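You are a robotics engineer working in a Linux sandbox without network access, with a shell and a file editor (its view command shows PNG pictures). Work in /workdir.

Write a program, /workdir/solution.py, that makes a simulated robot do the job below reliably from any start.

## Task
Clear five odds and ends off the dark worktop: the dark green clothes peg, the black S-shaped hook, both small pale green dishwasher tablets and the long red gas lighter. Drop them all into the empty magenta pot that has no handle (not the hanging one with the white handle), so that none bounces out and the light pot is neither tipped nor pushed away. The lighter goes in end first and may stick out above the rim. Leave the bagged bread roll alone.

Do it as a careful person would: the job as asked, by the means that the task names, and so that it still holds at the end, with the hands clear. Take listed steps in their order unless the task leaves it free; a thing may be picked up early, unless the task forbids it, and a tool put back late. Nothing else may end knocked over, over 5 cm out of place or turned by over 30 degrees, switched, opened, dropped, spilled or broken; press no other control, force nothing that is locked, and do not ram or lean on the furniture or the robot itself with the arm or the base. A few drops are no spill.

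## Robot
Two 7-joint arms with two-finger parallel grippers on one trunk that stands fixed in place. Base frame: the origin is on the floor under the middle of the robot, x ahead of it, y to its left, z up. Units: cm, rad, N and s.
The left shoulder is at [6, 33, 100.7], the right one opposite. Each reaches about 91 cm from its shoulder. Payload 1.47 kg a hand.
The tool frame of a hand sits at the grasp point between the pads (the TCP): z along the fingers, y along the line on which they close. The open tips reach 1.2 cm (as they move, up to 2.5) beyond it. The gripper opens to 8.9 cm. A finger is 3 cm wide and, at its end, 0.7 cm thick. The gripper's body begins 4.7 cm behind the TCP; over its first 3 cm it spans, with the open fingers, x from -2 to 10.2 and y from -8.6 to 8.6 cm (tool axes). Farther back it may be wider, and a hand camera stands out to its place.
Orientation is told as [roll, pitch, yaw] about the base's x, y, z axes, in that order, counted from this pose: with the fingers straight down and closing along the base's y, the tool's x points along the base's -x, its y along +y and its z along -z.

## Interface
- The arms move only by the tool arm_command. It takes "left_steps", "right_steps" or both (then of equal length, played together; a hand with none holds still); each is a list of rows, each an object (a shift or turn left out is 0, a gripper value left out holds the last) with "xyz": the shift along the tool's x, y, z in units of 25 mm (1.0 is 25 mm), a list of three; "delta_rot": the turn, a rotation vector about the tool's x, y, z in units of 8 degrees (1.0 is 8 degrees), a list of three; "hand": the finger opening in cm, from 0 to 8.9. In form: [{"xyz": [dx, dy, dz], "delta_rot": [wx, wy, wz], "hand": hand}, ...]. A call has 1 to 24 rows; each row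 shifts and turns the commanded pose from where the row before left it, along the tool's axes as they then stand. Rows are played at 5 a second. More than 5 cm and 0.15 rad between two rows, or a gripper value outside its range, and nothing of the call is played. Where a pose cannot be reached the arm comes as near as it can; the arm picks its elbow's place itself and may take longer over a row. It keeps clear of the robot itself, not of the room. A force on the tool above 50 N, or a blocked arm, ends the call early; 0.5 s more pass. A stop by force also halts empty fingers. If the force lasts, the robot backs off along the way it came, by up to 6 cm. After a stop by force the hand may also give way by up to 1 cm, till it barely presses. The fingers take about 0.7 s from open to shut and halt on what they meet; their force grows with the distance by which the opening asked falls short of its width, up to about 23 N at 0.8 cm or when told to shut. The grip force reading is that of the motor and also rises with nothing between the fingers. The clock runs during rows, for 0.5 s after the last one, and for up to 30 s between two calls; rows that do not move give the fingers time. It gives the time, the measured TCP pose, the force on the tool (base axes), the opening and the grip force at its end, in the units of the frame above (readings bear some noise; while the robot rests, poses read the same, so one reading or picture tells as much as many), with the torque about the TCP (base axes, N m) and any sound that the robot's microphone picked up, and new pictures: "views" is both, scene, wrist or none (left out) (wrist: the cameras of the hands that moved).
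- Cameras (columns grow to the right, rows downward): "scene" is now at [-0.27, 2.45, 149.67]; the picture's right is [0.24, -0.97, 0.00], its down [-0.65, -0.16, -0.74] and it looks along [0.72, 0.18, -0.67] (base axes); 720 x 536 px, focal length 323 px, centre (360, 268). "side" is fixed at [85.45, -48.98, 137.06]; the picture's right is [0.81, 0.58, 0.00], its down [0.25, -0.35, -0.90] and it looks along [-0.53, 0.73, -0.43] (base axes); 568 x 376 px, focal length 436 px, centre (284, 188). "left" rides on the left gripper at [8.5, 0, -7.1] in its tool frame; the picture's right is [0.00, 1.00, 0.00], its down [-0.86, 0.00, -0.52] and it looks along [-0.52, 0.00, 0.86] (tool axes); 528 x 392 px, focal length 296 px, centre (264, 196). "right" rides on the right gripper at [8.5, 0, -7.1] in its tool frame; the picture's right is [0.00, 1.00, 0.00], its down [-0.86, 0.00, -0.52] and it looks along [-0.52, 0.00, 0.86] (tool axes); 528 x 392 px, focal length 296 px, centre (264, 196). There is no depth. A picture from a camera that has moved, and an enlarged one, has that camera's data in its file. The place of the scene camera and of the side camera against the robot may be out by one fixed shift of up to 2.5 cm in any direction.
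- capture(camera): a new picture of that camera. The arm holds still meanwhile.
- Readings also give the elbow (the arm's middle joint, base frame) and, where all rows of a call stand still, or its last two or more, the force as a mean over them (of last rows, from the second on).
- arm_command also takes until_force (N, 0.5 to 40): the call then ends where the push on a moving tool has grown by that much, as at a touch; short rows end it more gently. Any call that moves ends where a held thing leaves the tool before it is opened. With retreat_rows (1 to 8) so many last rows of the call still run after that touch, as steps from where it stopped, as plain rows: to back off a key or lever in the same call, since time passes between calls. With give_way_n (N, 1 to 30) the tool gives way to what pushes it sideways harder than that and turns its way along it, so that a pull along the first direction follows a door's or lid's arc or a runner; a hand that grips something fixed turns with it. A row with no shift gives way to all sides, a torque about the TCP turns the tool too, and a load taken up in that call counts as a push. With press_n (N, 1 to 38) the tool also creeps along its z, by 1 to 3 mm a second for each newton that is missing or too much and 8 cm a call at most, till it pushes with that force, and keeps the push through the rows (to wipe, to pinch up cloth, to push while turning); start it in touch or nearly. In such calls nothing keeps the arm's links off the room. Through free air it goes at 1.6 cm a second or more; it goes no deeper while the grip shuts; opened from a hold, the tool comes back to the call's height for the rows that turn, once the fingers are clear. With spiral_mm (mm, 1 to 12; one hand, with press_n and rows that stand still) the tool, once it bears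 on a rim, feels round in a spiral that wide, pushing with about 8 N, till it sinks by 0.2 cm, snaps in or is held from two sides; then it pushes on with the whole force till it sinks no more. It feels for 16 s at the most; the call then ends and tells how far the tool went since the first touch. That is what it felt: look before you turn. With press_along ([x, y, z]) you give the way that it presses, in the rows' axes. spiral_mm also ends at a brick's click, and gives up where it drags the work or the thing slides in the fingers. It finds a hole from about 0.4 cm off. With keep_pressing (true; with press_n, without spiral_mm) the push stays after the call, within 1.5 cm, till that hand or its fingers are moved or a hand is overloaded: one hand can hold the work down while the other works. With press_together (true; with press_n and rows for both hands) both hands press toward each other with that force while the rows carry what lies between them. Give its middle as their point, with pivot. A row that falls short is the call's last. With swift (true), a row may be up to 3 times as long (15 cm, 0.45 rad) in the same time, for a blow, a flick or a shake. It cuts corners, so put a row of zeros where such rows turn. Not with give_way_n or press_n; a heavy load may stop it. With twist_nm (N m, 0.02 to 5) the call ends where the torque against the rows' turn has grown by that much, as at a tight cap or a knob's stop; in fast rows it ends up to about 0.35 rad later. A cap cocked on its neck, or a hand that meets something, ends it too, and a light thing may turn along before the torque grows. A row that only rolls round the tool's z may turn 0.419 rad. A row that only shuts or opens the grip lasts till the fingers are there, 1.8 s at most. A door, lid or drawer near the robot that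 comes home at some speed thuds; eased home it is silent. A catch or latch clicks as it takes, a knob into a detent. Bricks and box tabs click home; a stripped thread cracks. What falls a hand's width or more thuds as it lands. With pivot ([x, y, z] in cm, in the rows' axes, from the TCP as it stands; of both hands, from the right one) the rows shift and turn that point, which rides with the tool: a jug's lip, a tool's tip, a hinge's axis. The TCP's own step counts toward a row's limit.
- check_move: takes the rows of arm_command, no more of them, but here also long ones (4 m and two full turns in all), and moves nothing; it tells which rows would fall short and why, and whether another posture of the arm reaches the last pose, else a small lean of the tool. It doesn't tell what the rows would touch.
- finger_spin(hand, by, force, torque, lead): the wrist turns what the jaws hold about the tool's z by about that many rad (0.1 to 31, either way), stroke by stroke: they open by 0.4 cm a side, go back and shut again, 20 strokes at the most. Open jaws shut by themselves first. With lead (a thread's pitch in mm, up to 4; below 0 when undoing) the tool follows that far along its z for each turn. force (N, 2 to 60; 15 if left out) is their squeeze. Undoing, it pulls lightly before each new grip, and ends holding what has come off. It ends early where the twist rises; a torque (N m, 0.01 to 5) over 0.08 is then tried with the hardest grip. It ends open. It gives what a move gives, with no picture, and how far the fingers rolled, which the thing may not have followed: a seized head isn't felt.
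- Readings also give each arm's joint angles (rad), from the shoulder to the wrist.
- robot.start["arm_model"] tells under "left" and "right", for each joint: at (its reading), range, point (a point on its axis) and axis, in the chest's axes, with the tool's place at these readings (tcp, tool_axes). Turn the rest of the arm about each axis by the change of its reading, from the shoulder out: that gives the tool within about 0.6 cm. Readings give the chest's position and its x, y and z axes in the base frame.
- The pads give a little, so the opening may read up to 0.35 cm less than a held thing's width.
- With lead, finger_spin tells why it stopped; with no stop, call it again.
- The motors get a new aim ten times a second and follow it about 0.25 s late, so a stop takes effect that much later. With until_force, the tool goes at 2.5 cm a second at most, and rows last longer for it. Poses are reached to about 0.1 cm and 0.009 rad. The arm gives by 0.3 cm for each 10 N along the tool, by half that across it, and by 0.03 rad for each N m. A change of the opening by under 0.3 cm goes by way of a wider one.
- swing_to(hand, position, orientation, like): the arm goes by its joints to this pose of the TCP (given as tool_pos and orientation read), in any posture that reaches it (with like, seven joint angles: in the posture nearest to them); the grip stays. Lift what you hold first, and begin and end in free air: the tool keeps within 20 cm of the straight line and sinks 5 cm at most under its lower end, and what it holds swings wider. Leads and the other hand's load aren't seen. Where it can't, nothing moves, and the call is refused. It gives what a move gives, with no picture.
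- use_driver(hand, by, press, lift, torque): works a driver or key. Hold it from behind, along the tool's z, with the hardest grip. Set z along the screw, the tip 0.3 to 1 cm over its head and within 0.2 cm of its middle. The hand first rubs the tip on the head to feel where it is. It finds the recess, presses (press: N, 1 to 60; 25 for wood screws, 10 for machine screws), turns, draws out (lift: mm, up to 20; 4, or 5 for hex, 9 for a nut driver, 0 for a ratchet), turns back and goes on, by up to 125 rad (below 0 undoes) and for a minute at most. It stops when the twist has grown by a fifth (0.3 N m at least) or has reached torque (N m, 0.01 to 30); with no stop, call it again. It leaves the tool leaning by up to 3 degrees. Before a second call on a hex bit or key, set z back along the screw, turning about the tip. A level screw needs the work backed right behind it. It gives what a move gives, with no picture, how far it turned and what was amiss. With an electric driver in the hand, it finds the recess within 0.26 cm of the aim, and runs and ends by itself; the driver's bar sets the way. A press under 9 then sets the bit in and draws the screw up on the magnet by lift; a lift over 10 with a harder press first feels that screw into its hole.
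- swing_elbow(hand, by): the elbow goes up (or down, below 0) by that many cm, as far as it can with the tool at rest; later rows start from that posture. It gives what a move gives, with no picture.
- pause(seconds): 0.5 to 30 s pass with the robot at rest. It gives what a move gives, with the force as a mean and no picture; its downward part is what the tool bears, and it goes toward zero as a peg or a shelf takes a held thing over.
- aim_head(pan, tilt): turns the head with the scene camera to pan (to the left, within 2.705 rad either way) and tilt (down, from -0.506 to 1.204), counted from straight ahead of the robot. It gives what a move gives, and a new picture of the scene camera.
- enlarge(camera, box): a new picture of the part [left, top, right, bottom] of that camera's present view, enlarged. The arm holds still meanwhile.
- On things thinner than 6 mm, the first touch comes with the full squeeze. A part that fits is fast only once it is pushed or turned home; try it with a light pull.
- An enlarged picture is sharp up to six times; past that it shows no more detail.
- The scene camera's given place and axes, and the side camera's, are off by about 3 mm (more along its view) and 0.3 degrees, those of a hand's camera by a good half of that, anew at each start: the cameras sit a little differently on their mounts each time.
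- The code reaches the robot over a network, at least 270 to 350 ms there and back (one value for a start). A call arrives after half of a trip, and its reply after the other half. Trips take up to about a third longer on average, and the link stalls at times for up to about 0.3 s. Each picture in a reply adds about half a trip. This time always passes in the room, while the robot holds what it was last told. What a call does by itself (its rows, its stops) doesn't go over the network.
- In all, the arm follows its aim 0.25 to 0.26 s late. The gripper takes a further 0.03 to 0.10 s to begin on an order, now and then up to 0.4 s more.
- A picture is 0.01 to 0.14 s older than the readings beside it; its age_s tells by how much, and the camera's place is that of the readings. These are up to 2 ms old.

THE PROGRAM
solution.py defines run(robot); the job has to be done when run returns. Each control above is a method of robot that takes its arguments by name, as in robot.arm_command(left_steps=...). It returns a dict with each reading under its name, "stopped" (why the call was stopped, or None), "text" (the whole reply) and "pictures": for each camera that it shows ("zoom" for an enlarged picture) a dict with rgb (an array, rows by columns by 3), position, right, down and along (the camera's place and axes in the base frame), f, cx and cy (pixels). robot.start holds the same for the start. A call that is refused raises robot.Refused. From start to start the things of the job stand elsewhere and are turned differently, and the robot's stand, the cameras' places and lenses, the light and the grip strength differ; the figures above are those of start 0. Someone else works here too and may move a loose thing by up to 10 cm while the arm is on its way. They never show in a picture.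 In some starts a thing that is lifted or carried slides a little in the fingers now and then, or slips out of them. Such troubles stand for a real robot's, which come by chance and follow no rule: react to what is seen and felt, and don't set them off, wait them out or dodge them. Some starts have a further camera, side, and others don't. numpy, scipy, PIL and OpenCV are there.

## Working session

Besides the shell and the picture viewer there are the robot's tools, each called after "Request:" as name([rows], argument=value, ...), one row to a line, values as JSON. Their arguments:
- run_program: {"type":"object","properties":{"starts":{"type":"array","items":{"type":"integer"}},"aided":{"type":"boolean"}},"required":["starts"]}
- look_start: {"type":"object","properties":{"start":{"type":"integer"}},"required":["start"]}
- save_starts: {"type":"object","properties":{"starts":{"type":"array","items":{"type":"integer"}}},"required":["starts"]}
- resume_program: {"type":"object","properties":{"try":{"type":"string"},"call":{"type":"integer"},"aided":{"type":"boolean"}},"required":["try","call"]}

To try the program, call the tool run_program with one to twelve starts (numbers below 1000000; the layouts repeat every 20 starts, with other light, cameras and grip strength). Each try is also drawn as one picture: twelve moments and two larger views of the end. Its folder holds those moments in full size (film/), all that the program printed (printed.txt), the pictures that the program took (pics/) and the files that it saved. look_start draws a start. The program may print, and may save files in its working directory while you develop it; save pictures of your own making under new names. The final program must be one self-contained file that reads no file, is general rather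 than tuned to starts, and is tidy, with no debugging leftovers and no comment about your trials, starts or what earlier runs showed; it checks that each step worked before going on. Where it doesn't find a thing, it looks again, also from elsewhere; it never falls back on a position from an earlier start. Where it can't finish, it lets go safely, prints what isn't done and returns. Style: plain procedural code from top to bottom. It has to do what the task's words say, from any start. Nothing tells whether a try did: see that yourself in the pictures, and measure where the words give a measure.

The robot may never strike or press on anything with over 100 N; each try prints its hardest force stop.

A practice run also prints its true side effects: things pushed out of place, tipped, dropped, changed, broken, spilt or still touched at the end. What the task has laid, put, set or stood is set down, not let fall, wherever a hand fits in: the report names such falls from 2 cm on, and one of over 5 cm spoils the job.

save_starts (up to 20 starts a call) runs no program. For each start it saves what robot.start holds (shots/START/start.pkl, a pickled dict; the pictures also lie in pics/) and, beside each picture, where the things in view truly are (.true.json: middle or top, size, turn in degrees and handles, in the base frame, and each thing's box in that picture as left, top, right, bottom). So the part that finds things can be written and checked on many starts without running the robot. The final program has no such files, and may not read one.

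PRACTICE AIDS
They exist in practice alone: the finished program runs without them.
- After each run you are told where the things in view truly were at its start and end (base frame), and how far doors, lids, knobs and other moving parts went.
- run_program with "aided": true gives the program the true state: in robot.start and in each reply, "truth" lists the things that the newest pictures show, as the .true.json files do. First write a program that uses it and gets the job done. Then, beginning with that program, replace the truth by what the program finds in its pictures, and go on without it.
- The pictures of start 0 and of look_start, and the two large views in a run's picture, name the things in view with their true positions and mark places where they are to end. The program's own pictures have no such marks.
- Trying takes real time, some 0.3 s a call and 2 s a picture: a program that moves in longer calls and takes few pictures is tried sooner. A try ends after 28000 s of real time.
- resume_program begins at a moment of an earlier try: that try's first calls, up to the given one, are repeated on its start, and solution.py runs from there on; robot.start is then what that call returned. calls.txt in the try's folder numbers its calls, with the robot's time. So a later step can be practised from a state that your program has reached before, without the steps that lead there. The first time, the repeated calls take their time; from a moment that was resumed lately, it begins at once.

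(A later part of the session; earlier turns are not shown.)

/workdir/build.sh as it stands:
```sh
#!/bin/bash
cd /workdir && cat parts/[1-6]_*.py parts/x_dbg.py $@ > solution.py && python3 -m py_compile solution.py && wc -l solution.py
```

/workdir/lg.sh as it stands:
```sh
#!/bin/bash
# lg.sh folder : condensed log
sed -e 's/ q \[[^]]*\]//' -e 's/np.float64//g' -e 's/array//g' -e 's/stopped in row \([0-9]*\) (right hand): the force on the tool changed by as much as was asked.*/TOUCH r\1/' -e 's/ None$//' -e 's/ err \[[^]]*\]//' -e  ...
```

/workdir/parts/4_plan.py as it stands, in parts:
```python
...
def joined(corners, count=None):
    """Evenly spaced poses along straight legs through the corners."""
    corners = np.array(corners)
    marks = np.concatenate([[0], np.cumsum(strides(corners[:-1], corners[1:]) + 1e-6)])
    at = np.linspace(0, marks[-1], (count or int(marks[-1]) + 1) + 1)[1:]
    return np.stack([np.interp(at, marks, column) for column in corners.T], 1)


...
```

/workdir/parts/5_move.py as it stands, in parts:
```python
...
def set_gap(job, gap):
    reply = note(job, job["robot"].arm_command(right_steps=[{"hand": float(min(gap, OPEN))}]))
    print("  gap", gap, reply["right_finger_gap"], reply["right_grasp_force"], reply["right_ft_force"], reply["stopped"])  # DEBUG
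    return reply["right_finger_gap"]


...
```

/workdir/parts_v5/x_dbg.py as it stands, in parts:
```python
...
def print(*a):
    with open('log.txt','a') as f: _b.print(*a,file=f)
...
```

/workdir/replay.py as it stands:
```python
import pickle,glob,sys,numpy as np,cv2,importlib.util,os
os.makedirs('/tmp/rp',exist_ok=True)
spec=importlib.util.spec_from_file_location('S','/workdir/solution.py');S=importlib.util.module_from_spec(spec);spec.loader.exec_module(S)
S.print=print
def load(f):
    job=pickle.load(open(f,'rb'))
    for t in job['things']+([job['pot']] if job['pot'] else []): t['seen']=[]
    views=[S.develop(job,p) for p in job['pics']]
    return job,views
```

Request:
run_program(starts=[84,85,87,88,89,90,91,92,94,95,96,97])

```text
start 84: the program ran to its end; ended at 307 s after 132 calls; force stops 0; side effects: none; picture: runs/022_start84/film.png
truly, at the start (base frame, cm): green peg middle [50.3, 16.3, 87.2], turned -58.0 degrees; magenta pot middle [61.9, 2.7, 92.3], turned 142.0 degrees; dishwasher tablet middle [56.6, 13.9, 87.2], turned 77.0 degrees; black S-hook middle [48.9, 0.2, 87.4], turned 1.0 degrees; dishwasher tablet middle [49.1, -11.8, 87.2], turned -160.0 degrees; red gas lighter middle [68.9, -10.3, 96.5], turned 143.0 degrees; terracotta mug middle [64.7, 21.0, 108.5], turned -2.0 degrees; peg's jaw middle [50.4, 16.2, 88.0], turned to -0.0 degrees (shut 0.0, open 30.0); wooden paddle board middle [58.2, 32.5, 103.2], turned -90.0 degrees; thin wooden board middle [60.4, 37.3, 101.8], turned -90.0 degrees; small steel bowl middle [72.5, 31.3, 114.7], turned -90.0 degrees; black and white mug middle [67.0, 32.2, 98.1], turned -102.0 degrees; bread roll in a bag middle [50.7, 38.2, 88.8]; steel plate middle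 [67.9, 41.8, 117.9], turned -128.0 degrees; left rubber glove middle [78.3, 29.4, 120.0], turned -91.0 degrees
truly, at the end (base frame, cm): green peg middle [62.1, 3.6, 87.5], turned 19.0 degrees; magenta pot middle [61.9, 2.7, 92.3], turned 142.0 degrees; dishwasher tablet middle [63.1, 4.3, 89.4], turned 161.0 degrees; black S-hook middle [61.3, 1.2, 87.9], turned 66.0 degrees; dishwasher tablet middle [63.0, 1.7, 88.4], turned -77.0 degrees; red gas lighter middle [59.6, 1.2, 96.9], turned 154.0 degrees; wooden paddle board middle [58.2, 32.5, 103.2], turned -90.0 degrees; bread roll in a bag middle [50.7, 38.2, 88.8]; thin wooden board middle [60.4, 37.3, 101.8], turned -90.0 degrees; peg's jaw middle [62.0, 4.4, 87.5], turned to -0.0 degrees (shut 0.0, open 30.0); terracotta mug middle [64.7, 21.0, 108.5], turned -2.0 degrees; dishwasher program dial middle [42.9, 34.0, 73.5], turned to 0.0 degrees (shut 0.0, open 180.0); black and white mug middle [67.0, 32.2, 98.1], turned -102.0 degrees; dishwasher start button middle [43.5, -5.8, 73.0], slid to -0.0 (shut 0.0, open 0.3); steel plate middle [67.9, 41.8, 117.9], turned -128.0 degrees; washing-up liquid middle [76.6, 7.4, 98.8], turned -24.0 degrees
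truly, parts that move: peg's jaw turns from 0 (shut) to 30 (open) degrees: -0 at the start, -0 to -0 on the way, -0 at the end; dishwasher program dial turns from 0 (shut) to 180 (open) degrees: 0 at the start, 0 to 0 on the way, 0 at the end; dishwasher power button slides from 0 (shut) to 3 (open) mm: -0 at the start, -0 to -0 on the way, -0 at the end; dishwasher start button slides from 0 (shut) to 3 (open) mm: -0 at the start, -0 to -0 on the way, -0 at the end; tap spout turns from 0 (shut) to 22 (open) degrees: 0 at the start, 0 to 0 on the way, 0 at the end; lighter's button slides from 0 (shut) to 3 (open) mm: -0 at the start, -0 to -0 on the way, -0 at the end; tap knob turns from 0 (shut) to 85 (open) degrees: 0 at the start, 0 to 0 on the way, 0 at the end
Done: all five things are in the pot.

start 85: the program ran to its end; ended at 328 s after 150 calls; force stops 0; side effects: none; picture: runs/022_start85/film.png
truly, at the start (base frame, cm): green peg middle [59.6, 15.5, 87.2], turned -113.0 degrees; magenta pot middle [68.0, 9.0, 92.3], turned -90.0 degrees; dishwasher tablet middle [52.8, 20.1, 87.2], turned 46.0 degrees; black S-hook middle [53.9, 5.2, 87.4], turned 1.0 degrees; dishwasher tablet middle [62.3, -5.2, 87.2], turned 86.0 degrees; red gas lighter middle [79.6, 0.1, 96.5], turned -75.0 degrees; terracotta mug middle [69.7, 26.0, 108.5], turned -2.0 degrees; wooden paddle board middle [63.2, 37.5, 103.2], turned -90.0 degrees; peg's jaw middle [59.5, 15.3, 88.0], turned to -0.0 degrees (shut 0.0, open 30.0); thin wooden board middle [65.4, 42.3, 101.8], turned -90.0 degrees
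truly, at the end (base frame, cm): green peg middle [69.1, 7.6, 87.6], turned -134.0 degrees; magenta pot middle [67.9, 8.7, 92.3], turned -90.0 degrees; dishwasher tablet middle [68.0, 9.9, 88.2], turned 171.0 degrees; black S-hook middle [66.6, 7.7, 88.8], turned 47.0 degrees; dishwasher tablet middle [67.3, 11.1, 88.2], turned 19.0 degrees; red gas lighter middle [65.0, 8.1, 96.6], turned -139.0 degrees; lighter's button middle [64.7, 9.3, 95.8], slid to -0.0 (shut 0.0, open 0.3); peg's jaw middle [68.9, 7.5, 88.4], turned to -0.0 degrees (shut 0.0, open 30.0); wooden paddle board middle [63.2, 37.5, 103.2], turned -90.0 degrees; bread roll in a bag middle [55.8, 43.2, 88.8]; thin wooden board middle [65.4, 42.3, 101.8], turned -90.0 degrees; dishwasher start button middle [48.5, -0.8, 73.0], slid to -0.0 (shut 0.0, open 0.3); terracotta mug middle [69.7, 26.0, 108.5], turned -2.0 degrees; dishwasher program dial middle [47.9, 39.0, 73.5], turned to 0.0 degrees (shut 0.0, open 180.0); washing-up liquid middle [81.6, 12.4, 98.8], turned -24.0 degrees; tap spout middle [90.3, -19.3, 96.2], turned to 0.0 degrees (shut 0.0, open 22.0)
truly, parts that move: peg's jaw turns from 0 (shut) to 30 (open) degrees: -0 at the start, -0 to -0 on the way, -0 at the end; dishwasher program dial turns from 0 (shut) to 180 (open) degrees: 0 at the start, 0 to 0 on the way, 0 at the end; lighter's button slides from 0 (shut) to 3 (open) mm: -0 at the start, -0 to -0 on the way, -0 at the end; dishwasher start button slides from 0 (shut) to 3 (open) mm: -0 at the start, -0 to -0 on the way, -0 at the end; tap spout turns from 0 (shut) to 22 (open) degrees: 0 at the start, 0 to 0 on the way, 0 at the end
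Done: all five things are in the pot.

start 87: the program ran to its end; ended at 299 s after 136 calls; force stops 0; side effects: none; picture: runs/022_start87/film.png
truly, at the start (base frame, cm): green peg middle [64.6, -6.7, 87.2], turned 164.0 degrees; magenta pot middle [69.1, 8.7, 92.3], turned -8.0 degrees; dishwasher tablet middle [59.0, 10.3, 87.2], turned 16.0 degrees; black S-hook middle [53.9, 0.2, 87.4], turned 1.0 degrees; dishwasher tablet middle [52.0, -13.0, 87.2], turned 34.0 degrees; red gas lighter middle [73.8, -9.6, 96.5], turned -127.0 degrees; terracotta mug middle [69.7, 21.0, 108.5], turned -2.0 degrees; wooden paddle board middle [63.2, 32.5, 103.2], turned -90.0 degrees; thin wooden board middle [65.4, 37.3, 101.8], turned -90.0 degrees; bread roll in a bag middle [55.7, 38.2, 88.8]; small steel bowl middle [77.5, 31.3, 114.7], turned -90.0 degrees
truly, at the end (base frame, cm): green peg middle [70.6, 8.6, 87.5], turned 88.0 degrees; magenta pot middle [69.1, 8.7, 92.3], turned -8.0 degrees; dishwasher tablet middle [68.2, 10.2, 89.8], turned -160.0 degrees; black S-hook middle [68.0, 9.2, 88.2], turned 155.0 degrees; dishwasher tablet middle [68.3, 8.9, 88.5], turned -38.0 degrees; red gas lighter middle [67.4, 10.1, 95.6], turned -128.0 degrees; wooden paddle board middle [63.2, 32.5, 103.2], turned -90.0 degrees; bread roll in a bag middle [55.7, 38.2, 88.8]; thin wooden board middle [65.4, 37.3, 101.8], turned -90.0 degrees; dishwasher start button middle [48.5, -5.8, 73.0], slid to -0.0 (shut 0.0, open 0.3); peg's jaw middle [69.8, 8.8, 87.5], turned to -0.0 degrees (shut 0.0, open 30.0); terracotta mug middle [69.7, 21.0, 108.5], turned -2.0 degrees; dishwasher program dial middle [47.9, 34.0, 73.5], turned to 0.0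 degrees (shut 0.0, open 180.0); washing-up liquid middle [81.6, 7.4, 98.8], turned -24.0 degrees; tap spout middle [90.3, -24.2, 96.2], turned to 0.0 degrees (shut 0.0, open 22.0); black and white mug middle [72.0, 32.2, 98.1], turned -102.0 degrees
truly, parts that move: dishwasher program dial turns from 0 (shut) to 180 (open) degrees: 0 at the start, 0 to 0 on the way, 0 at the end; dishwasher power button slides from 0 (shut) to 3 (open) mm: -0 at the start, -0 to -0 on the way, -0 at the end; lighter's button slides from 0 (shut) to 3 (open) mm: -0 at the start, -0 to -0 on the way, -0 at the end; peg's jaw turns from 0 (shut) to 30 (open) degrees: -0 at the start, -0 to -0 on the way, -0 at the end; dishwasher start button slides from 0 (shut) to 3 (open) mm: -0 at the start, -0 to -0 on the way, -0 at the end; tap spout turns from 0 (shut) to 22 (open) degrees: 0 at the start, 0 to 0 on the way, 0 at the end; tap knob turns from 0 (shut) to 85 (open) degrees: 0 at the start, 0 to 0 on the way, 0 at the end; water stop cock turns from 0 (shut) to 90 (open) degrees: 90 at the start, 90 to 90 on the way, 90 at the end
Done: all five things are in the pot.

start 88: the program ran to its end; ended at 302 s after 148 calls; force stops 0; side effects: none; picture: runs/022_start88/film.png
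truly, at the start (base frame, cm): green peg middle [60.5, 9.7, 87.2], turned 48.0 degrees; magenta pot middle [74.0, 1.6, 92.3], turned 171.0 degrees; dishwasher tablet middle [68.4, 13.6, 87.2], turned -121.0 degrees; black S-hook middle [58.9, 0.2, 87.4], turned 1.0 degrees; dishwasher tablet middle [62.2, -8.8, 87.2], turned -51.0 degrees; red gas lighter middle [69.8, -10.9, 96.5], turned -78.0 degrees; wooden paddle board middle [68.2, 32.5, 103.2], turned -90.0 degrees; terracotta mug middle [74.7, 21.0, 108.5], turned -2.0 degrees; lighter's button middle [68.5, -10.8, 95.8], slid to -0.0 (shut 0.0, open 0.3)
truly, at the end (base frame, cm): green peg middle [73.8, 2.4, 87.5], turned 2.0 degrees; magenta pot middle [74.0, 1.5, 92.3], turned 171.0 degrees; dishwasher tablet middle [74.0, -0.2, 88.1], turned -75.0 degrees; black S-hook middle [75.2, 1.8, 88.5], turned 16.0 degrees; dishwasher tablet middle [73.8, 2.7, 89.0], turned -76.0 degrees; red gas lighter middle [72.3, 1.9, 95.7], turned -34.0 degrees; lighter's button middle [71.7, 1.0, 94.7], slid to -0.0 (shut 0.0, open 0.3); peg's jaw middle [74.0, 1.6, 87.5], turned to -0.0 degrees (shut 0.0, open 30.0); bread roll in a bag middle [60.7, 38.2, 88.8]; wooden paddle board middle [68.2, 32.5, 103.2], turned -90.0 degrees; dishwasher start button middle [53.5, -5.8, 73.0], slid to -0.0 (shut 0.0, open 0.3); terracotta mug middle [74.7, 21.0, 108.5], turned -2.0 degrees; thin wooden board middle [70.4, 37.3, 101.8], turned -90.0 degrees; washing-up liquid middle [86.6, 7.4, 98.8], turned -24.0 degrees; dishwasher program dial middle [52.9, 34.0, 73.5], turned to 0.0 degrees (shut 0.0, open 180.0); tap spout middle [95.3, -24.2, 96.2], turned to 0.0 degrees (shut 0.0, open 22.0)
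truly, parts that move: lighter's button slides from 0 (shut) to 3 (open) mm: -0 at the start, -0 to -0 on the way, -0 at the end; peg's jaw turns from 0 (shut) to 30 (open) degrees: -0 at the start, -0 to -0 on the way, -0 at the end; dishwasher program dial turns from 0 (shut) to 180 (open) degrees: 0 at the start, 0 to 0 on the way, 0 at the end; dishwasher start button slides from 0 (shut) to 3 (open) mm: -0 at the start, -0 to -0 on the way, -0 at the end; tap spout turns from 0 (shut) to 22 (open) degrees: 0 at the start, 0 to 0 on the way, 0 at the end; tap knob turns from 0 (shut) to 85 (open) degrees: 0 at the start, 0 to 0 on the way, 0 at the end; water stop cock turns from 0 (shut) to 90 (open) degrees: 90 at the start, 90 to 90 on the way, 90 at the end
Done: all five things are in the pot.

start 89: the program ran to its end; ended at 289 s after 133 calls; force stops 0; side effects: none; picture: runs/022_start89/film.png
truly, at the start (base frame, cm): green peg middle [59.6, 15.6, 87.2], turned 16.0 degrees; magenta pot middle [64.3, 5.4, 92.3], turned 14.0 degrees; dishwasher tablet middle [52.6, 19.6, 87.2], turned -91.0 degrees; black S-hook middle [53.9, 5.2, 87.4], turned 1.0 degrees; dishwasher tablet middle [61.3, -7.2, 87.2], turned 117.0 degrees; red gas lighter middle [73.6, -1.4, 96.5], turned -109.0 degrees; lighter's button middle [72.5, -0.6, 95.8], slid to -0.0 (shut 0.0, open 0.3)
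truly, at the end (base frame, cm): green peg middle [64.3, 3.6, 87.7], turned 2.0 degrees; magenta pot middle [64.3, 5.4, 92.3], turned 14.0 degrees; dishwasher tablet middle [62.5, 5.5, 89.1], turned -92.0 degrees; black S-hook middle [65.1, 6.6, 87.9], turned 59.0 degrees; dishwasher tablet middle [65.1, 5.9, 88.5], turned 40.0 degrees; red gas lighter middle [64.1, 3.5, 95.9], turned -89.0 degrees; lighter's button middle [62.8, 4.1, 95.6], slid to -0.0 (shut 0.0, open 0.3); peg's jaw middle [64.5, 3.5, 88.4], turned to -0.0 degrees (shut 0.0, open 30.0); wooden paddle board middle [63.2, 37.5, 103.2], turned -90.0 degrees; bread roll in a bag middle [55.8, 43.2, 88.8]; thin wooden board middle [65.4, 42.3, 101.8], turned -90.0 degrees; dishwasher start button middle [48.5, -0.8, 73.0], slid to -0.0 (shut 0.0, open 0.3); terracotta mug middle [69.7, 26.0, 108.5], turned -2.0 degrees; dishwasher program dial middle [47.9, 39.0, 73.5], turned to 0.0 degrees (shut 0.0, open 180.0); washing-up liquid middle [81.6, 12.4, 98.8], turned -24.0 degrees; tap spout middle [90.3, -19.3, 96.2], turned to 0.0 degrees (shut 0.0, open 22.0)
truly, parts that move: lighter's button slides from 0 (shut) to 3 (open) mm: -0 at the start, -0 to -0 on the way, -0 at the end; peg's jaw turns from 0 (shut) to 30 (open) degrees: -0 at the start, -0 to -0 on the way, -0 at the end; dishwasher program dial turns from 0 (shut) to 180 (open) degrees: 0 at the start, 0 to 0 on the way, 0 at the end; dishwasher start button slides from 0 (shut) to 3 (open) mm: -0 at the start, -0 to -0 on the way, -0 at the end; tap spout turns from 0 (shut) to 22 (open) degrees: 0 at the start, 0 to 0 on the way, 0 at the end; tap knob turns from 0 (shut) to 85 (open) degrees: 0 at the start, 0 to 0 on the way, 0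 at the end
Done: all five things are in the pot.

start 90: the program ran to its end; ended at 295 s after 138 calls; force stops 0; side effects: none; picture: runs/022_start90/film.png
truly, at the start (base frame, cm): green peg middle [54.4, 10.9, 87.2], turned 67.0 degrees; magenta pot middle [68.0, 8.1, 92.3], turned -115.0 degrees; dishwasher tablet middle [55.0, 17.0, 87.2], turned -90.0 degrees; black S-hook middle [53.9, 0.2, 87.4], turned 1.0 degrees; dishwasher tablet middle [63.1, -7.7, 87.2], turned -37.0 degrees; red gas lighter middle [75.7, -7.3, 96.5], turned -176.0 degrees; wooden paddle board middle [63.2, 32.5, 103.2], turned -90.0 degrees; terracotta mug middle [69.7, 21.0, 108.5], turned -2.0 degrees; peg's jaw middle [54.5, 11.1, 88.0], turned to -0.0 degrees (shut 0.0, open 30.0); thin wooden board middle [65.4, 37.3, 101.8], turned -90.0 degrees; bread roll in a bag middle [55.7, 38.2, 88.8]; steel plate middle [72.9, 41.8, 117.9], turned -128.0 degrees
truly, at the end (base frame, cm): green peg middle [67.4, 8.5, 87.6], turned 28.0 degrees; magenta pot middle [68.1, 8.2, 92.3], turned -114.0 degrees; dishwasher tablet middle [68.9, 6.6, 89.0], turned 27.0 degrees; black S-hook middle [69.4, 9.9, 89.2], turned 50.0 degrees; dishwasher tablet middle [69.4, 7.0, 87.6], turned -47.0 degrees; red gas lighter middle [66.0, 8.0, 95.8], turned -131.0 degrees; wooden paddle board middle [63.2, 32.5, 103.2], turned -90.0 degrees; bread roll in a bag middle [55.7, 38.2, 88.8]; peg's jaw middle [67.6, 8.5, 88.4], turned to -0.0 degrees (shut 0.0, open 30.0); thin wooden board middle [65.4, 37.3, 101.8], turned -90.0 degrees; dishwasher start button middle [48.5, -5.8, 73.0], slid to -0.0 (shut 0.0, open 0.3); terracotta mug middle [69.7, 21.0, 108.5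], turned -2.0 degrees; dishwasher program dial middle [47.9, 34.0, 73.5], turned to 0.0 degrees (shut 0.0, open 180.0); washing-up liquid middle [81.6, 7.4, 98.8], turned -24.0 degrees; tap spout middle [90.3, -24.2, 96.2], turned to 0.0 degrees (shut 0.0, open 22.0); black and white mug middle [72.0, 32.2, 98.1], turned -102.0 degrees
truly, parts that move: peg's jaw turns from 0 (shut) to 30 (open) degrees: -0 at the start, -0 to -0 on the way, -0 at the end; dishwasher program dial turns from 0 (shut) to 180 (open) degrees: 0 at the start, 0 to 0 on the way, 0 at the end; dishwasher power button slides from 0 (shut) to 3 (open) mm: -0 at the start, -0 to -0 on the way, -0 at the end; lighter's button slides from 0 (shut) to 3 (open) mm: -0 at the start, -0 to -0 on the way, -0 at the end; dishwasher start button slides from 0 (shut) to 3 (open) mm: -0 at the start, -0 to -0 on the way, -0 at the end; tap spout turns from 0 (shut) to 22 (open) degrees: 0 at the start, 0 to 0 on the way, 0 at the end
Done: all five things are in the pot.

start 91: the program ran to its end; ended at 294 s after 133 calls; force stops 0; side effects: none; picture: runs/022_start91/film.png
truly, at the start (base frame, cm): green peg middle [69.7, 13.5, 87.2], turned -13.0 degrees; magenta pot middle [73.1, 0.6, 92.3], turned 40.0 degrees; dishwasher tablet middle [60.0, 17.0, 87.2], turned -90.0 degrees; black S-hook middle [58.9, 0.2, 87.4], turned 1.0 degrees; dishwasher tablet middle [59.1, 10.1, 87.2], turned -95.0 degrees; red gas lighter middle [61.1, -12.2, 96.5], turned 75.0 degrees; wooden paddle board middle [68.2, 32.5, 103.2], turned -90.0 degrees; terracotta mug middle [74.7, 21.0, 108.5], turned -2.0 degrees; lighter's button middle [62.2, -12.9, 95.8], slid to -0.0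 (shut 0.0, open 0.3); thin wooden board middle [70.4, 37.3, 101.8], turned -90.0 degrees
truly, at the end (base frame, cm): green peg middle [72.5, 0.7, 87.6], turned 6.0 degrees; magenta pot middle [73.1, 0.6, 92.3], turned 39.0 degrees; dishwasher tablet middle [76.1, 0.3, 91.2], turned -97.0 degrees; black S-hook middle [74.3, 0.3, 88.1], turned -21.0 degrees; dishwasher tablet middle [74.7, 0.8, 89.0], turned -47.0 degrees; red gas lighter middle [75.1, 0.1, 95.5], turned 75.0 degrees; lighter's button middle [75.7, -0.4, 94.3], slid to -0.0 (shut 0.0, open 0.3); peg's jaw middle [72.7, 0.7, 88.4], turned to -0.0 degrees (shut 0.0, open 30.0); bread roll in a bag middle [60.7, 38.2, 88.8]; dishwasher start button middle [53.5, -5.8, 73.0], slid to -0.0 (shut 0.0, open 0.3); wooden paddle board middle [68.2, 32.5, 103.2], turned -90.0 degrees; terracotta mug middle [74.7, 21.0, 108.5], turned -2.0 degrees; washing-up liquid middle [86.6, 7.4, 98.8], turned -24.0 degrees; thin wooden board middle [70.4, 37.3, 101.8], turned -90.0 degrees; dishwasher program dial middle [52.9, 34.0, 73.5], turned to 0.0 degrees (shut 0.0, open 180.0); tap spout middle [95.3, -24.2, 96.2], turned to 0.0 degrees (shut 0.0, open 22.0)
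truly, parts that move: lighter's button slides from 0 (shut) to 3 (open) mm: -0 at the start, -0 to -0 on the way, -0 at the end; peg's jaw turns from 0 (shut) to 30 (open) degrees: -0 at the start, -0 to -0 on the way, -0 at the end; dishwasher program dial turns from 0 (shut) to 180 (open) degrees: 0 at the start, 0 to 0 on the way, 0 at the end; dishwasher start button slides from 0 (shut) to 3 (open) mm: -0 at the start, -0 to -0 on the way, -0 at the end; tap spout turns from 0 (shut) to 22 (open) degrees: 0 at the start, 0 to 0 on the way, 0 at the end; water stop cock turns from 0 (shut) to 90 (open) degrees: 90 at the start, 90 to 90 on the way, 90 at the end
Done: all five things are in the pot.

start 92: the program ran to its end; ended at 287 s after 133 calls; force stops 0; side effects: none; picture: runs/022_start92/film.png
truly, at the start (base frame, cm): green peg middle [47.2, 11.3, 87.2], turned -52.0 degrees; magenta pot middle [63.8, 8.6, 92.3], turned -13.0 degrees; dishwasher tablet middle [54.8, 3.9, 87.2], turned -2.0 degrees; black S-hook middle [48.9, 0.2, 87.4], turned 1.0 degrees; dishwasher tablet middle [52.9, -8.7, 87.2], turned -53.0 degrees; red gas lighter middle [76.0, -9.6, 96.5], turned 62.0 degrees; terracotta mug middle [64.7, 21.0, 108.5], turned -2.0 degrees; peg's jaw middle [47.3, 11.2, 88.0], turned to -0.0 degrees (shut 0.0, open 30.0); wooden paddle board middle [58.2, 32.5, 103.2], turned -90.0 degrees; thin wooden board middle [60.4, 37.3, 101.8], turned -90.0 degrees; small steel bowl middle [72.5, 31.3, 114.7], turned -90.0 degrees; steel plate middle [67.9, 41.8, 117.9], turned -128.0 degrees; black and white mug middle [67.0, 32.2, 98.1], turned -102.0 degrees
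truly, at the end (base frame, cm): green peg middle [63.1, 8.3, 87.5], turned -121.0 degrees; magenta pot middle [63.8, 8.6, 92.3], turned -13.0 degrees; dishwasher tablet middle [63.5, 8.9, 89.1], turned -51.0 degrees; black S-hook middle [63.8, 8.0, 88.6], turned 95.0 degrees; dishwasher tablet middle [64.6, 10.1, 90.1], turned -60.0 degrees; red gas lighter middle [61.8, 8.5, 95.7], turned 60.0 degrees; wooden paddle board middle [58.2, 32.5, 103.2], turned -90.0 degrees; bread roll in a bag middle [50.8, 38.2, 88.8]; thin wooden board middle [60.4, 37.3, 101.8], turned -90.0 degrees; lighter's button middle [62.9, 7.4, 95.6], slid to -0.0 (shut 0.0, open 0.3); terracotta mug middle [64.7, 21.0, 108.5], turned -2.0 degrees; peg's jaw middle [62.4, 8.6, 87.5], turned to -0.0 degrees (shut 0.0, open 30.0); dishwasher program dial middle [42.9, 34.0, 73.5], turned to 0.0 degrees (shut 0.0, open 180.0); black and white mug middle [67.0, 32.2, 98.1], turned -102.0 degrees; dishwasher start button middle [43.5, -5.8, 73.0], slid to -0.0 (shut 0.0, open 0.3); steel plate middle [67.9, 41.8, 117.9], turned -128.0 degrees
truly, parts that move: peg's jaw turns from 0 (shut) to 30 (open) degrees: -0 at the start, -0 to -0 on the way, -0 at the end; dishwasher program dial turns from 0 (shut) to 180 (open) degrees: 0 at the start, 0 to 0 on the way, 0 at the end; dishwasher power button slides from 0 (shut) to 3 (open) mm: -0 at the start, -0 to -0 on the way, -0 at the end; lighter's button slides from 0 (shut) to 3 (open) mm: -0 at the start, -0 to -0 on the way, -0 at the end; dishwasher start button slides from 0 (shut) to 3 (open) mm: -0 at the start, -0 to -0 on the way, -0 at the end; tap spout turns from 0 (shut) to 22 (open) degrees: 0 at the start, 0 to 0 on the way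, 0 at the end; tap knob turns from 0 (shut) to 85 (open) degrees: 0 at the start, 0 to 0 on the way, 0 at the end
Done: all five things are in the pot.

start 94: the program ran to its end; ended at 311 s after 135 calls; force stops 0; side effects: none; picture: runs/022_start94/film.png
truly, at the start (base frame, cm): green peg middle [67.5, -4.5, 87.2], turned -125.0 degrees; magenta pot middle [57.8, 4.2, 92.3], turned 95.0 degrees; dishwasher tablet middle [46.1, 15.2, 87.2], turned 166.0 degrees; black S-hook middle [48.9, 0.2, 87.4], turned 1.0 degrees; dishwasher tablet middle [56.7, -8.4, 87.2], turned -139.0 degrees; red gas lighter middle [73.9, -0.6, 96.5], turned -89.0 degrees; terracotta mug middle [64.7, 21.0, 108.5], turned -2.0 degrees; wooden paddle board middle [58.2, 32.5, 103.2], turned -90.0 degrees; thin wooden board middle [60.4, 37.3, 101.8], turned -90.0 degrees; small steel bowl middle [72.5, 31.3, 114.7], turned -90.0 degrees; steel plate middle [67.9, 41.8, 117.9], turned -128.0 degrees; bread roll in a bag middle [50.7, 38.2, 88.8]; black and white mug middle [67.0, 32.2, 98.1], turned -102.0 degrees
truly, at the end (base frame, cm): green peg middle [57.5, 3.7, 87.5], turned -83.0 degrees; magenta pot middle [57.8, 4.2, 92.3], turned 95.0 degrees; dishwasher tablet middle [59.3, 5.0, 89.0], turned -18.0 degrees; black S-hook middle [57.7, 4.8, 88.2], turned 45.0 degrees; dishwasher tablet middle [57.4, 6.2, 89.5], turned -111.0 degrees; red gas lighter middle [59.5, 3.3, 95.7], turned -146.0 degrees; wooden paddle board middle [58.2, 32.5, 103.2], turned -90.0 degrees; lighter's button middle [59.0, 4.6, 95.4], slid to -0.0 (shut 0.0, open 0.3); bread roll in a bag middle [50.7, 38.2, 88.8]; thin wooden board middle [60.4, 37.3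, 101.8], turned -90.0 degrees; peg's jaw middle [56.7, 3.5, 87.5], turned to -0.0 degrees (shut 0.0, open 30.0); terracotta mug middle [64.7, 21.0, 108.5], turned -2.0 degrees; dishwasher program dial middle [42.9, 34.0, 73.5], turned to 0.0 degrees (shut 0.0, open 180.0); black and white mug middle [67.0, 32.2, 98.1], turned -102.0 degrees; dishwasher start button middle [43.5, -5.8, 73.0], slid to -0.0 (shut 0.0, open 0.3); steel plate middle [67.9, 41.8, 117.9], turned -128.0 degrees
truly, parts that move: dishwasher program dial turns from 0 (shut) to 180 (open) degrees: 0 at the start, 0 to 0 on the way, 0 at the end; dishwasher power button slides from 0 (shut) to 3 (open) mm: -0 at the start, -0 to -0 on the way, -0 at the end; lighter's button slides from 0 (shut) to 3 (open) mm: -0 at the start, -0 to -0 on the way, -0 at the end; peg's jaw turns from 0 (shut) to 30 (open) degrees: -0 at the start, -0 to -0 on the way, -0 at the end; dishwasher start button slides from 0 (shut) to 3 (open) mm: -0 at the start, -0 to -0 on the way, -0 at the end; tap spout turns from 0 (shut) to 22 (open) degrees: 0 at the start, 0 to 0 on the way, 0 at the end; tap knob turns from 0 (shut) to 85 (open) degrees: 0 at the start, 0 to 0 on the way, 0 at the end
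Done: all five things are in the pot.

start 95: the program ran to its end; ended at 299 s after 135 calls; force stops 0; side effects: none; picture: runs/022_start95/film.png
truly, at the start (base frame, cm): green peg middle [58.7, -11.5, 87.2], turned 96.0 degrees; magenta pot middle [65.0, 7.0, 92.3], turned 94.0 degrees; dishwasher tablet middle [55.0, 17.0, 87.2], turned -90.0 degrees; black S-hook middle [53.9, 0.2, 87.4], turned 1.0 degrees; dishwasher tablet middle [68.3, -12.2, 87.2], turned 79.0 degrees; red gas lighter middle [78.1, -11.7, 96.5], turned -31.0 degrees; terracotta mug middle [69.7, 21.0, 108.5], turned -2.0 degrees; wooden paddle board middle [63.2, 32.5, 103.2], turned -90.0 degrees; peg's jaw middle [58.7, -11.3, 88.0], turned to -0.0 degrees (shut 0.0, open 30.0); thin wooden board middle [65.4, 37.3, 101.8], turned -90.0 degrees; bread roll in a bag middle [55.8, 38.2, 88.8]; small steel bowl middle [77.5, 31.3, 114.7], turned -90.0 degrees
truly, at the end (base frame, cm): green peg middle [65.0, 6.9, 87.5], turned 79.0 degrees; magenta pot middle [65.0, 7.0, 92.3], turned 94.0 degrees; dishwasher tablet middle [63.3, 7.0, 88.8], turned -86.0 degrees; black S-hook middle [66.4, 7.6, 88.0], turned 27.0 degrees; dishwasher tablet middle [66.4, 7.9, 89.3], turned 172.0 degrees; red gas lighter middle [65.3, 9.0, 95.7], turned -27.0 degrees; lighter's button middle [64.3, 7.9, 95.5], slid to -0.0 (shut 0.0, open 0.3); wooden paddle board middle [63.2, 32.5, 103.2], turned -90.0 degrees; bread roll in a bag middle [55.8, 38.2, 88.8]; peg's jaw middle [64.2, 7.2, 87.5], turned to -0.0 degrees (shut 0.0, open 30.0); thin wooden board middle [65.4, 37.3, 101.8], turned -90.0 degrees; dishwasher start button middle [48.5, -5.8, 73.0], slid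 to -0.0 (shut 0.0, open 0.3); terracotta mug middle [69.7, 21.0, 108.5], turned -2.0 degrees; dishwasher program dial middle [47.9, 34.0, 73.5], turned to 0.0 degrees (shut 0.0, open 180.0); washing-up liquid middle [81.6, 7.4, 98.8], turned -24.0 degrees; tap spout middle [90.3, -24.3, 96.2], turned to 0.0 degrees (shut 0.0, open 22.0)
truly, parts that move: peg's jaw turns from 0 (shut) to 30 (open) degrees: -0 at the start, -0 to -0 on the way, -0 at the end; dishwasher program dial turns from 0 (shut) to 180 (open) degrees: 0 at the start, 0 to 0 on the way, 0 at the end; dishwasher power button slides from 0 (shut) to 3 (open) mm: -0 at the start, -0 to -0 on the way, -0 at the end; lighter's button slides from 0 (shut) to 3 (open) mm: -0 at the start, -0 to -0 on the way, -0 at the end; dishwasher start button slides from 0 (shut) to 3 (open) mm: -0 at the start, -0 to -0 on the way, -0 at the end; tap spout turns from 0 (shut) to 22 (open) degrees: 0 at the start, 0 to 0 on the way, 0 at the end; tap knob turns from 0 (shut) to 85 (open) degrees: 0 at the start, 0 to 0 on the way, 0 at the end
Done: all five things are in the pot.

start 96: the program ran to its end; ended at 288 s after 132 calls; force stops 0; side effects: none; picture: runs/022_start96/film.png
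truly, at the start (base frame, cm): green peg middle [51.9, 9.7, 87.2], turned 115.0 degrees; magenta pot middle [62.2, 7.3, 92.3], turned -80.0 degrees; dishwasher tablet middle [47.8, 16.1, 87.2], turned -14.0 degrees; black S-hook middle [48.9, 0.2, 87.4], turned 1.0 degrees; dishwasher tablet middle [72.9, -8.4, 87.2], turned 70.0 degrees; red gas lighter middle [61.7, -12.4, 96.5], turned 167.0 degrees; terracotta mug middle [64.7, 21.0, 108.5], turned -2.0 degrees; wooden paddle board middle [58.2, 32.5, 103.2], turned -90.0 degrees; thin wooden board middle [60.4, 37.3, 101.8], turned -90.0 degrees; steel plate middle [67.9, 41.8, 117.9], turned -128.0 degrees; peg's jaw middle [51.8, 9.9, 88.0], turned to -0.0 degrees (shut 0.0, open 30.0); small steel bowl middle [72.5, 31.3, 114.7], turned -90.0 degrees; bread roll in a bag middle [50.7, 38.2, 88.8]; black and white mug middle [67.0, 32.2, 98.1], turned -102.0 degrees; lighter's button middle [62.4, -11.3, 95.8], slid to -0.0 (shut 0.0, open 0.3)
truly, at the end (base frame, cm): green peg middle [62.3, 8.3, 87.6], turned 25.0 degrees; magenta pot middle [62.2, 7.3, 92.3], turned -81.0 degrees; dishwasher tablet middle [62.5, 7.0, 88.5], turned -38.0 degrees; black S-hook middle [63.2, 6.2, 87.8], turned 136.0 degrees; dishwasher tablet middle [62.8, 5.3, 89.5], turned 109.0 degrees; red gas lighter middle [63.8, 6.7, 95.8], turned -178.0 degrees; wooden paddle board middle [58.2, 32.5, 103.2], turned -90.0 degrees; bread roll in a bag middle [50.7, 38.2, 88.8]; thin wooden board middle [60.4, 37.3, 101.8], turned -90.0 degrees; lighter's button middle [63.9, 8.0, 95.1], slid to -0.0 (shut 0.0, open 0.3); terracotta mug middle [64.7, 21.0, 108.5], turned -2.0 degrees; peg's jaw middle [62.1, 9.0, 87.9], turned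 to -0.0 degrees (shut 0.0, open 30.0); dishwasher program dial middle [42.9, 34.0, 73.5], turned to 0.0 degrees (shut 0.0, open 180.0); black and white mug middle [67.0, 32.2, 98.1], turned -102.0 degrees; dishwasher start button middle [43.5, -5.8, 73.0], slid to -0.0 (shut 0.0, open 0.3); steel plate middle [67.9, 41.8, 117.9], turned -128.0 degrees
truly, parts that move: peg's jaw turns from 0 (shut) to 30 (open) degrees: -0 at the start, -0 to -0 on the way, -0 at the end; lighter's button slides from 0 (shut) to 3 (open) mm: -0 at the start, -0 to -0 on the way, -0 at the end; dishwasher program dial turns from 0 (shut) to 180 (open) degrees: 0 at the start, 0 to 0 on the way, 0 at the end; dishwasher power button slides from 0 (shut) to 3 (open) mm: -0 at the start, -0 to -0 on the way, -0 at the end; dishwasher start button slides from 0 (shut) to 3 (open) mm: -0 at the start, -0 to -0 on the way, -0 at the end; tap spout turns from 0 (shut) to 22 (open) degrees: 0 at the start, 0 to 0 on the way, 0 at the end; tap knob turns from 0 (shut) to 85 (open) degrees: 0 at the start, 0 to 0 on the way, 0 at the end
Done: all five things are in the pot.

start 97: the program ran to its end; ended at 294 s after 134 calls; force stops 0; side effects: none; picture: runs/022_start97/film.png
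truly, at the start (base frame, cm): green peg middle [68.9, 13.4, 87.2], turned 175.0 degrees; magenta pot middle [66.3, 3.1, 92.3], turned -159.0 degrees; dishwasher tablet middle [55.3, 14.5, 87.2], turned -9.0 degrees; black S-hook middle [53.9, 0.2, 87.4], turned 1.0 degrees; dishwasher tablet middle [63.7, -12.0, 87.2], turned -37.0 degrees; red gas lighter middle [76.6, -9.1, 96.5], turned 43.0 degrees; terracotta mug middle [69.7, 21.0, 108.5], turned -2.0 degrees; wooden paddle board middle [63.2, 32.5, 103.2], turned -90.0 degrees; thin wooden board middle [65.4, 37.3, 101.8], turned -90.0 degrees
truly, at the end (base frame, cm): green peg middle [66.6, 1.8, 87.5], turned -166.0 degrees; magenta pot middle [66.3, 3.1, 92.3], turned -159.0 degrees; dishwasher tablet middle [66.7, 1.5, 89.1], turned -51.0 degrees; black S-hook middle [67.0, 4.9, 88.4], turned -149.0 degrees; dishwasher tablet middle [65.0, 3.8, 88.2], turned -67.0 degrees; red gas lighter middle [66.8, 1.3, 95.7], turned 78.0 degrees; lighter's button middle [67.9, 1.0, 94.8], slid to -0.0 (shut 0.0, open 0.3); peg's jaw middle [66.3, 2.5, 87.5], turned to -0.0 degrees (shut 0.0, open 30.0); wooden paddle board middle [63.2, 32.5, 103.2], turned -90.0 degrees; bread roll in a bag middle [55.8, 38.2, 88.8]; thin wooden board middle [65.4, 37.3, 101.8], turned -90.0 degrees; dishwasher start button middle [48.5, -5.8, 73.0], slid to -0.0 (shut 0.0, open 0.3); terracotta mug middle [69.7, 21.0, 108.5], turned -2.0 degrees; dishwasher program dial middle [47.9, 34.0, 73.5], turned to 0.0 degrees (shut 0.0, open 180.0); washing-up liquid middle [81.6, 7.4, 98.8], turned -24.0 degrees; tap spout middle [90.3, -24.3, 96.2], turned to 0.0 degrees (shut 0.0, open 22.0)
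truly, parts that move: dishwasher program dial turns from 0 (shut) to 180 (open) degrees: 0 at the start, 0 to 0 on the way, 0 at the end; dishwasher power button slides from 0 (shut) to 3 (open) mm: -0 at the start, -0 to -0 on the way, -0 at the end; lighter's button slides from 0 (shut) to 3 (open) mm: -0 at the start, -0 to -0 on the way, -0 at the end; peg's jaw turns from 0 (shut) to 30 (open) degrees: -0 at the start, -0 to -0 on the way, -0 at the end; dishwasher start button slides from 0 (shut) to 3 (open) mm: -0 at the start, -0 to -0 on the way, -0 at the end; tap spout turns from 0 (shut) to 22 (open) degrees: 0 at the start, 0 to 0 on the way, 0 at the end; tap knob turns from 0 (shut) to 85 (open) degrees: 0 at the start, 0 to 0 on the way, 0 at the end; water stop cock turns from 0 (shut) to 90 (open) degrees: 90 at the start, 90 to 90 on the way, 90 at the end
Done: all five things are in the pot.
```

```bash
cd /workdir && cat > scan.sh <<'EOF'
#!/bin/bash
for d in runs/$1_*; do r=$(basename $d); echo "$r picks=$(grep -c '^==' $d/log.txt) letgo=$(grep -c 'LET GO' $d/log.txt) touches=$(./lg.sh $r | grep -c TOUCH) other=$(./lg.sh $r | grep -ciE 'stopped|left the|blocked') moved=$(./lg.sh $r | grep 'at hover' | sed -E 's/.*hover \((True|False), \(?([0-9.]+).*/\1 \2/' | awk '$1=="False"||$2>1{printf "%s:%s ",$1,$2}') spots=$(./lg.sh $r | grep ' spot' | sed -E 's/.*height (-?[0-9]+\.[0-9]).*/\1/' | tr '\n' ' ') held=$(./lg.sh $r | grep ' held' | sed -E 's/ held //; s/[() ]+/ /g' | tail -1) minchg=$(grep change $d/log.txt | grep -v False | awk '{print $2}' | sort -n | head -1 | cut -c1-4)"; done
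EOF
chmod +x scan.sh; ./scan.sh 022; ./scan.sh 019
```

```text
022_start84 picks=5 letgo=0 touches=5 other=0 moved= spots=0.3  held=2 1.45 , [ 0.42, -0.25, 0.29]  minchg=t
022_start85 picks=5 letgo=0 touches=7 other=0 moved= spots=1.7 1.7 0.1  held=2 1.03 , [-1.05, 1.27, 0.1 ]  minchg=t
022_start87 picks=5 letgo=0 touches=5 other=0 moved= spots=0.8  held=2 0.43 , [-0.37, 0. , -0.17]  minchg=t
022_start88 picks=5 letgo=0 touches=7 other=0 moved= spots=1.2 3.0 0.3  held=2 0.65 , [ 0.25, -0. , 0. ]  minchg=t
022_start89 picks=5 letgo=0 touches=5 other=0 moved= spots=0.4  held=2 0.41 , [-0. , -0.27, 0.03]  minchg=t
022_start90 picks=5 letgo=0 touches=5 other=0 moved=True:1.64  spots=0.4  held=2 0.43 , [-0.22, -0.2 , 0.18]  minchg=t
022_start91 picks=5 letgo=0 touches=5 other=0 moved= spots=0.1  held=2 0.31 , [0.71, 0.42, 0.03]  minchg=t
022_start92 picks=5 letgo=0 touches=5 other=0 moved= spots=0.1  held=2 0.34 , [-0.67, -0.4 , 0.14]  minchg=t
022_start94 picks=5 letgo=0 touches=5 other=0 moved= spots=0.5  held=2 0.79 , [0.1 , 0.32, 0.27]  minchg=t
022_start95 picks=5 letgo=0 touches=5 other=0 moved= spots=0.1  held=2 0.45 , [0.37, 0.01, 0.14]  minchg=t
022_start96 picks=5 letgo=0 touches=5 other=0 moved= spots=0.3  held=2 0.41 , [ 0.52, 0.15, -0.11]  minchg=t
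022_start97 picks=5 letgo=0 touches=5 other=0 moved= spots=0.3  held=2 0.67 , [0.09, 0.14, 0.34]  minchg=t
019_start72 picks=5 letgo=0 touches=5 other=0 moved= spots=0.3  held=2 0.86 , [-0.05, -0.02, 0.66]  minchg=t
019_start81 picks=5 letgo=0 touches=5 other=0 moved= spots=0.7  held=2 0.69 , [0.04, 0.06, 0.31]  minchg=t
019_start82 picks=5 letgo=0 touches=5 other=0 moved= spots=0.5  held=2 0.8 , [0.07, 0.05, 0.26]  minchg=t
019_start83 picks=5 letgo=0 touches=5 other=0 moved= spots=0.3  held=2 0.45 , [-0.22, -0.23, 0.11]  minchg=t
```

```bash
cd /workdir && cat mc.py | head -40; cat final.sh; ./final.sh /tmp/final.py; awk 'length>120{print FILENAME": "FNR": "length}' /tmp/final.py; python3 -m pyflakes /tmp/final.py 2>&1 | head; python3 -m pycodestyle --max-line-length=120 /tmp/final.py 2>&1 | head -3; grep -n "print\|say" /tmp/final.py
```

```text
import sys; sys.path.insert(0,'/workdir')
from replay import *
import time
np.set_printoptions(precision=2,suppress=True,linewidth=200)
rng=np.random.default_rng(int(sys.argv[1]));mode=sys.argv[2];N=int(sys.argv[3])
files=['runs/012_start%d/look004.pkl'%s for s in range(48,54)]+['runs/011_start%d/look004.pkl'%s for s in range(42,48)]
res={}
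for n in range(N):
    job=pickle.load(open(rng.choice(files),'rb'));job['misses']=[]
    job['things']=[t for t in job['things'] if t['kind']=='lighter']
    kind=rng.choice(sys.argv[4].split(',') if len(sys.argv)>4 else ['peg','hook','tablet']);rest=0 if rng.random()<.5 else rng.integers(len(S.RESTS[kind]))
    if kind=='lighter': rest=1;job['things']=[]
    room=S.obstacles(job,margin=0)
    for k in range(10000):
        a=rng.uniform(0,6.28);r=rng.uniform(4,9) if mode=='near' else rng.uniform(7,22)
        xy=job['pot']['at'][:2]+r*np.array([np.cos(a),np.sin(a)])
        t=S.resting(job,kind,rest,np.array([rng.uniform(0,6.28),*xy]))
        pts=S.points_of(t) if kind!='lighter' else S.balls_of(t)[:,:3];d=S.distance(room,pts).min()-(1.2 if kind=='lighter' else 0)
        rel=pts-job['corner']
        if mode=='near' and not -0.01<d<0.6: continue
        if d>0.05 and rel[:,0].min()>0 and rel[:,1].min()>0 and rel[:,0].max()<42: break
    job['things'].append(t)
    t0=time.time();o=S.grasp_options(job,t);g=S.reachable(job,o);dt=time.time()-t0
    res.setdefault(kind,[]).append(g is not None)
    if g is None: print(kind,rest,'rel pot',(t['at']-job['pot']['at'])[:2],'abs',t['at'][:2],'yaw',int(np.degrees(np.arctan2(t['axes'][1,0],t['axes'][0,0]))),'d',round(d,1),'opts',len(o),'%.1fs'%dt)
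print({k:(sum(v),len(v)) for k,v in res.items()})
#!/bin/bash
cd /workdir && cat parts/[1-6]_*.py | grep -v '# DEBUG$' | sed 's/\bsay(/print(/' | python3 -c "
import sys,re
s=sys.stdin.read()
s=re.sub(r'\n+(# -{20,})',r'\n\n\n\1',s);s=re.sub(r'\n{4,}','\n\n\n',s)
open('${1:-solution.py}','w').write(s.rstrip()+'\n')" && python3 -m py_compile ${1:-solution.py} && wc -l ${1:-solution.py}
1402 /tmp/final.py
python3.13: No module named pyflakes
python3.13: No module named pycodestyle
1394:        print("Not done: the pot and the edges of the worktop were not found.")
1400:        print("Not done: still on the worktop:", left, "not found:", unaccounted(job))
1402:        print("Done: all five things are in the pot.")
```

```bash
cd /workdir && timeout 570 python3 mcpot.py "range(60,120)"
```

```text
66 [64.7  8. ] [10.5 23.1] ['grasp-peg'] 13
69 [59.6  8.5] [10.3 19. ] ['grasp-peg'] 14
74 [63. -0.] [19.3 15.4] ['grasp-peg'] 20
77 [63.   9.7] [13.8 24.8] ['grasp-peg'] 17
97 [62.6  9.2] [13.4 24.2] ['grasp-peg'] 13
116 [62.6 17. ] [18.5 32.4] ['peg', 'hook', 'tablet', 'tablet'] 9
54 60 16.9
```

```bash
cd /workdir && cat t_slip.py
```

```text
_move=move
_slip={'n':0,'rng':None,'done':[]}
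def move(job,corners,pace=3.5,**options):
    if pace==2.5 and job['lifted'] and _slip['done'].count(job['lifted'][-1])<WANTED.count(job['lifted'][-1]) and job['lifted'][-1] in SLIP_KINDS:
        _slip['rng']=_slip['rng'] or np.random.default_rng(int(abs(job['pot']['at'][0])*1e5))
        _slip['done'].append(job['lifted'][-1])
        path=joined([job['aim'],*corners],20)
        k=int(_slip['rng'].integers(1,17))
        _move(job,list(path[:k+1:2]),pace)
        print('SLIP',job['lifted'][-1],k,job['pose'])
        set_gap(job,job['reply']['right_finger_gap']+1.5);set_gap(job,0)
        return False
    return _move(job,corners,pace,**options)
SLIP_KINDS=('peg','hook','tablet','lighter')
```

```bash
cd /workdir && cat > t_slip2.py <<'EOF'

_move=move
_s={'rng':None,'done':[]}
def move(job,corners,pace=3.5,**options):
    if job['lifted'] and _s['rng'] is None:
        _s['rng']=np.random.default_rng(int(abs(job['pot']['at'][0])*1e5))
        _s['kinds']=list(_s['rng'].permutation(['peg','hook','tablet','lighter']))
    kind=job['lifted'][-1] if job['lifted'] else None
    if kind and kind not in _s['done']:
        role=_s['kinds'].index(kind)
        if role==0 and pace==2.5 or role==1 and options.get('until_force')==5:
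            _s['done'].append(kind)
            path=joined([job['aim'],*corners],20);k=int(_s['rng'].integers(1,17))
            _move(job,list(path[:k+1:2]),pace)
            print('SLIP',kind,role,k,job['pose'])
            set_gap(job,job['reply']['right_finger_gap']+1.5);set_gap(job,0)
            return False
        if role==2 and options.get('until_force')==5:
            _s['done'].append(kind);print('FAKE TOUCH',kind)
            _move(job,[(job['aim']+corners[0])/2],pace)
            return False
    return _move(job,corners,pace,**options)
EOF
./build.sh t_slip2.py
```

```text
1470 solution.py
```

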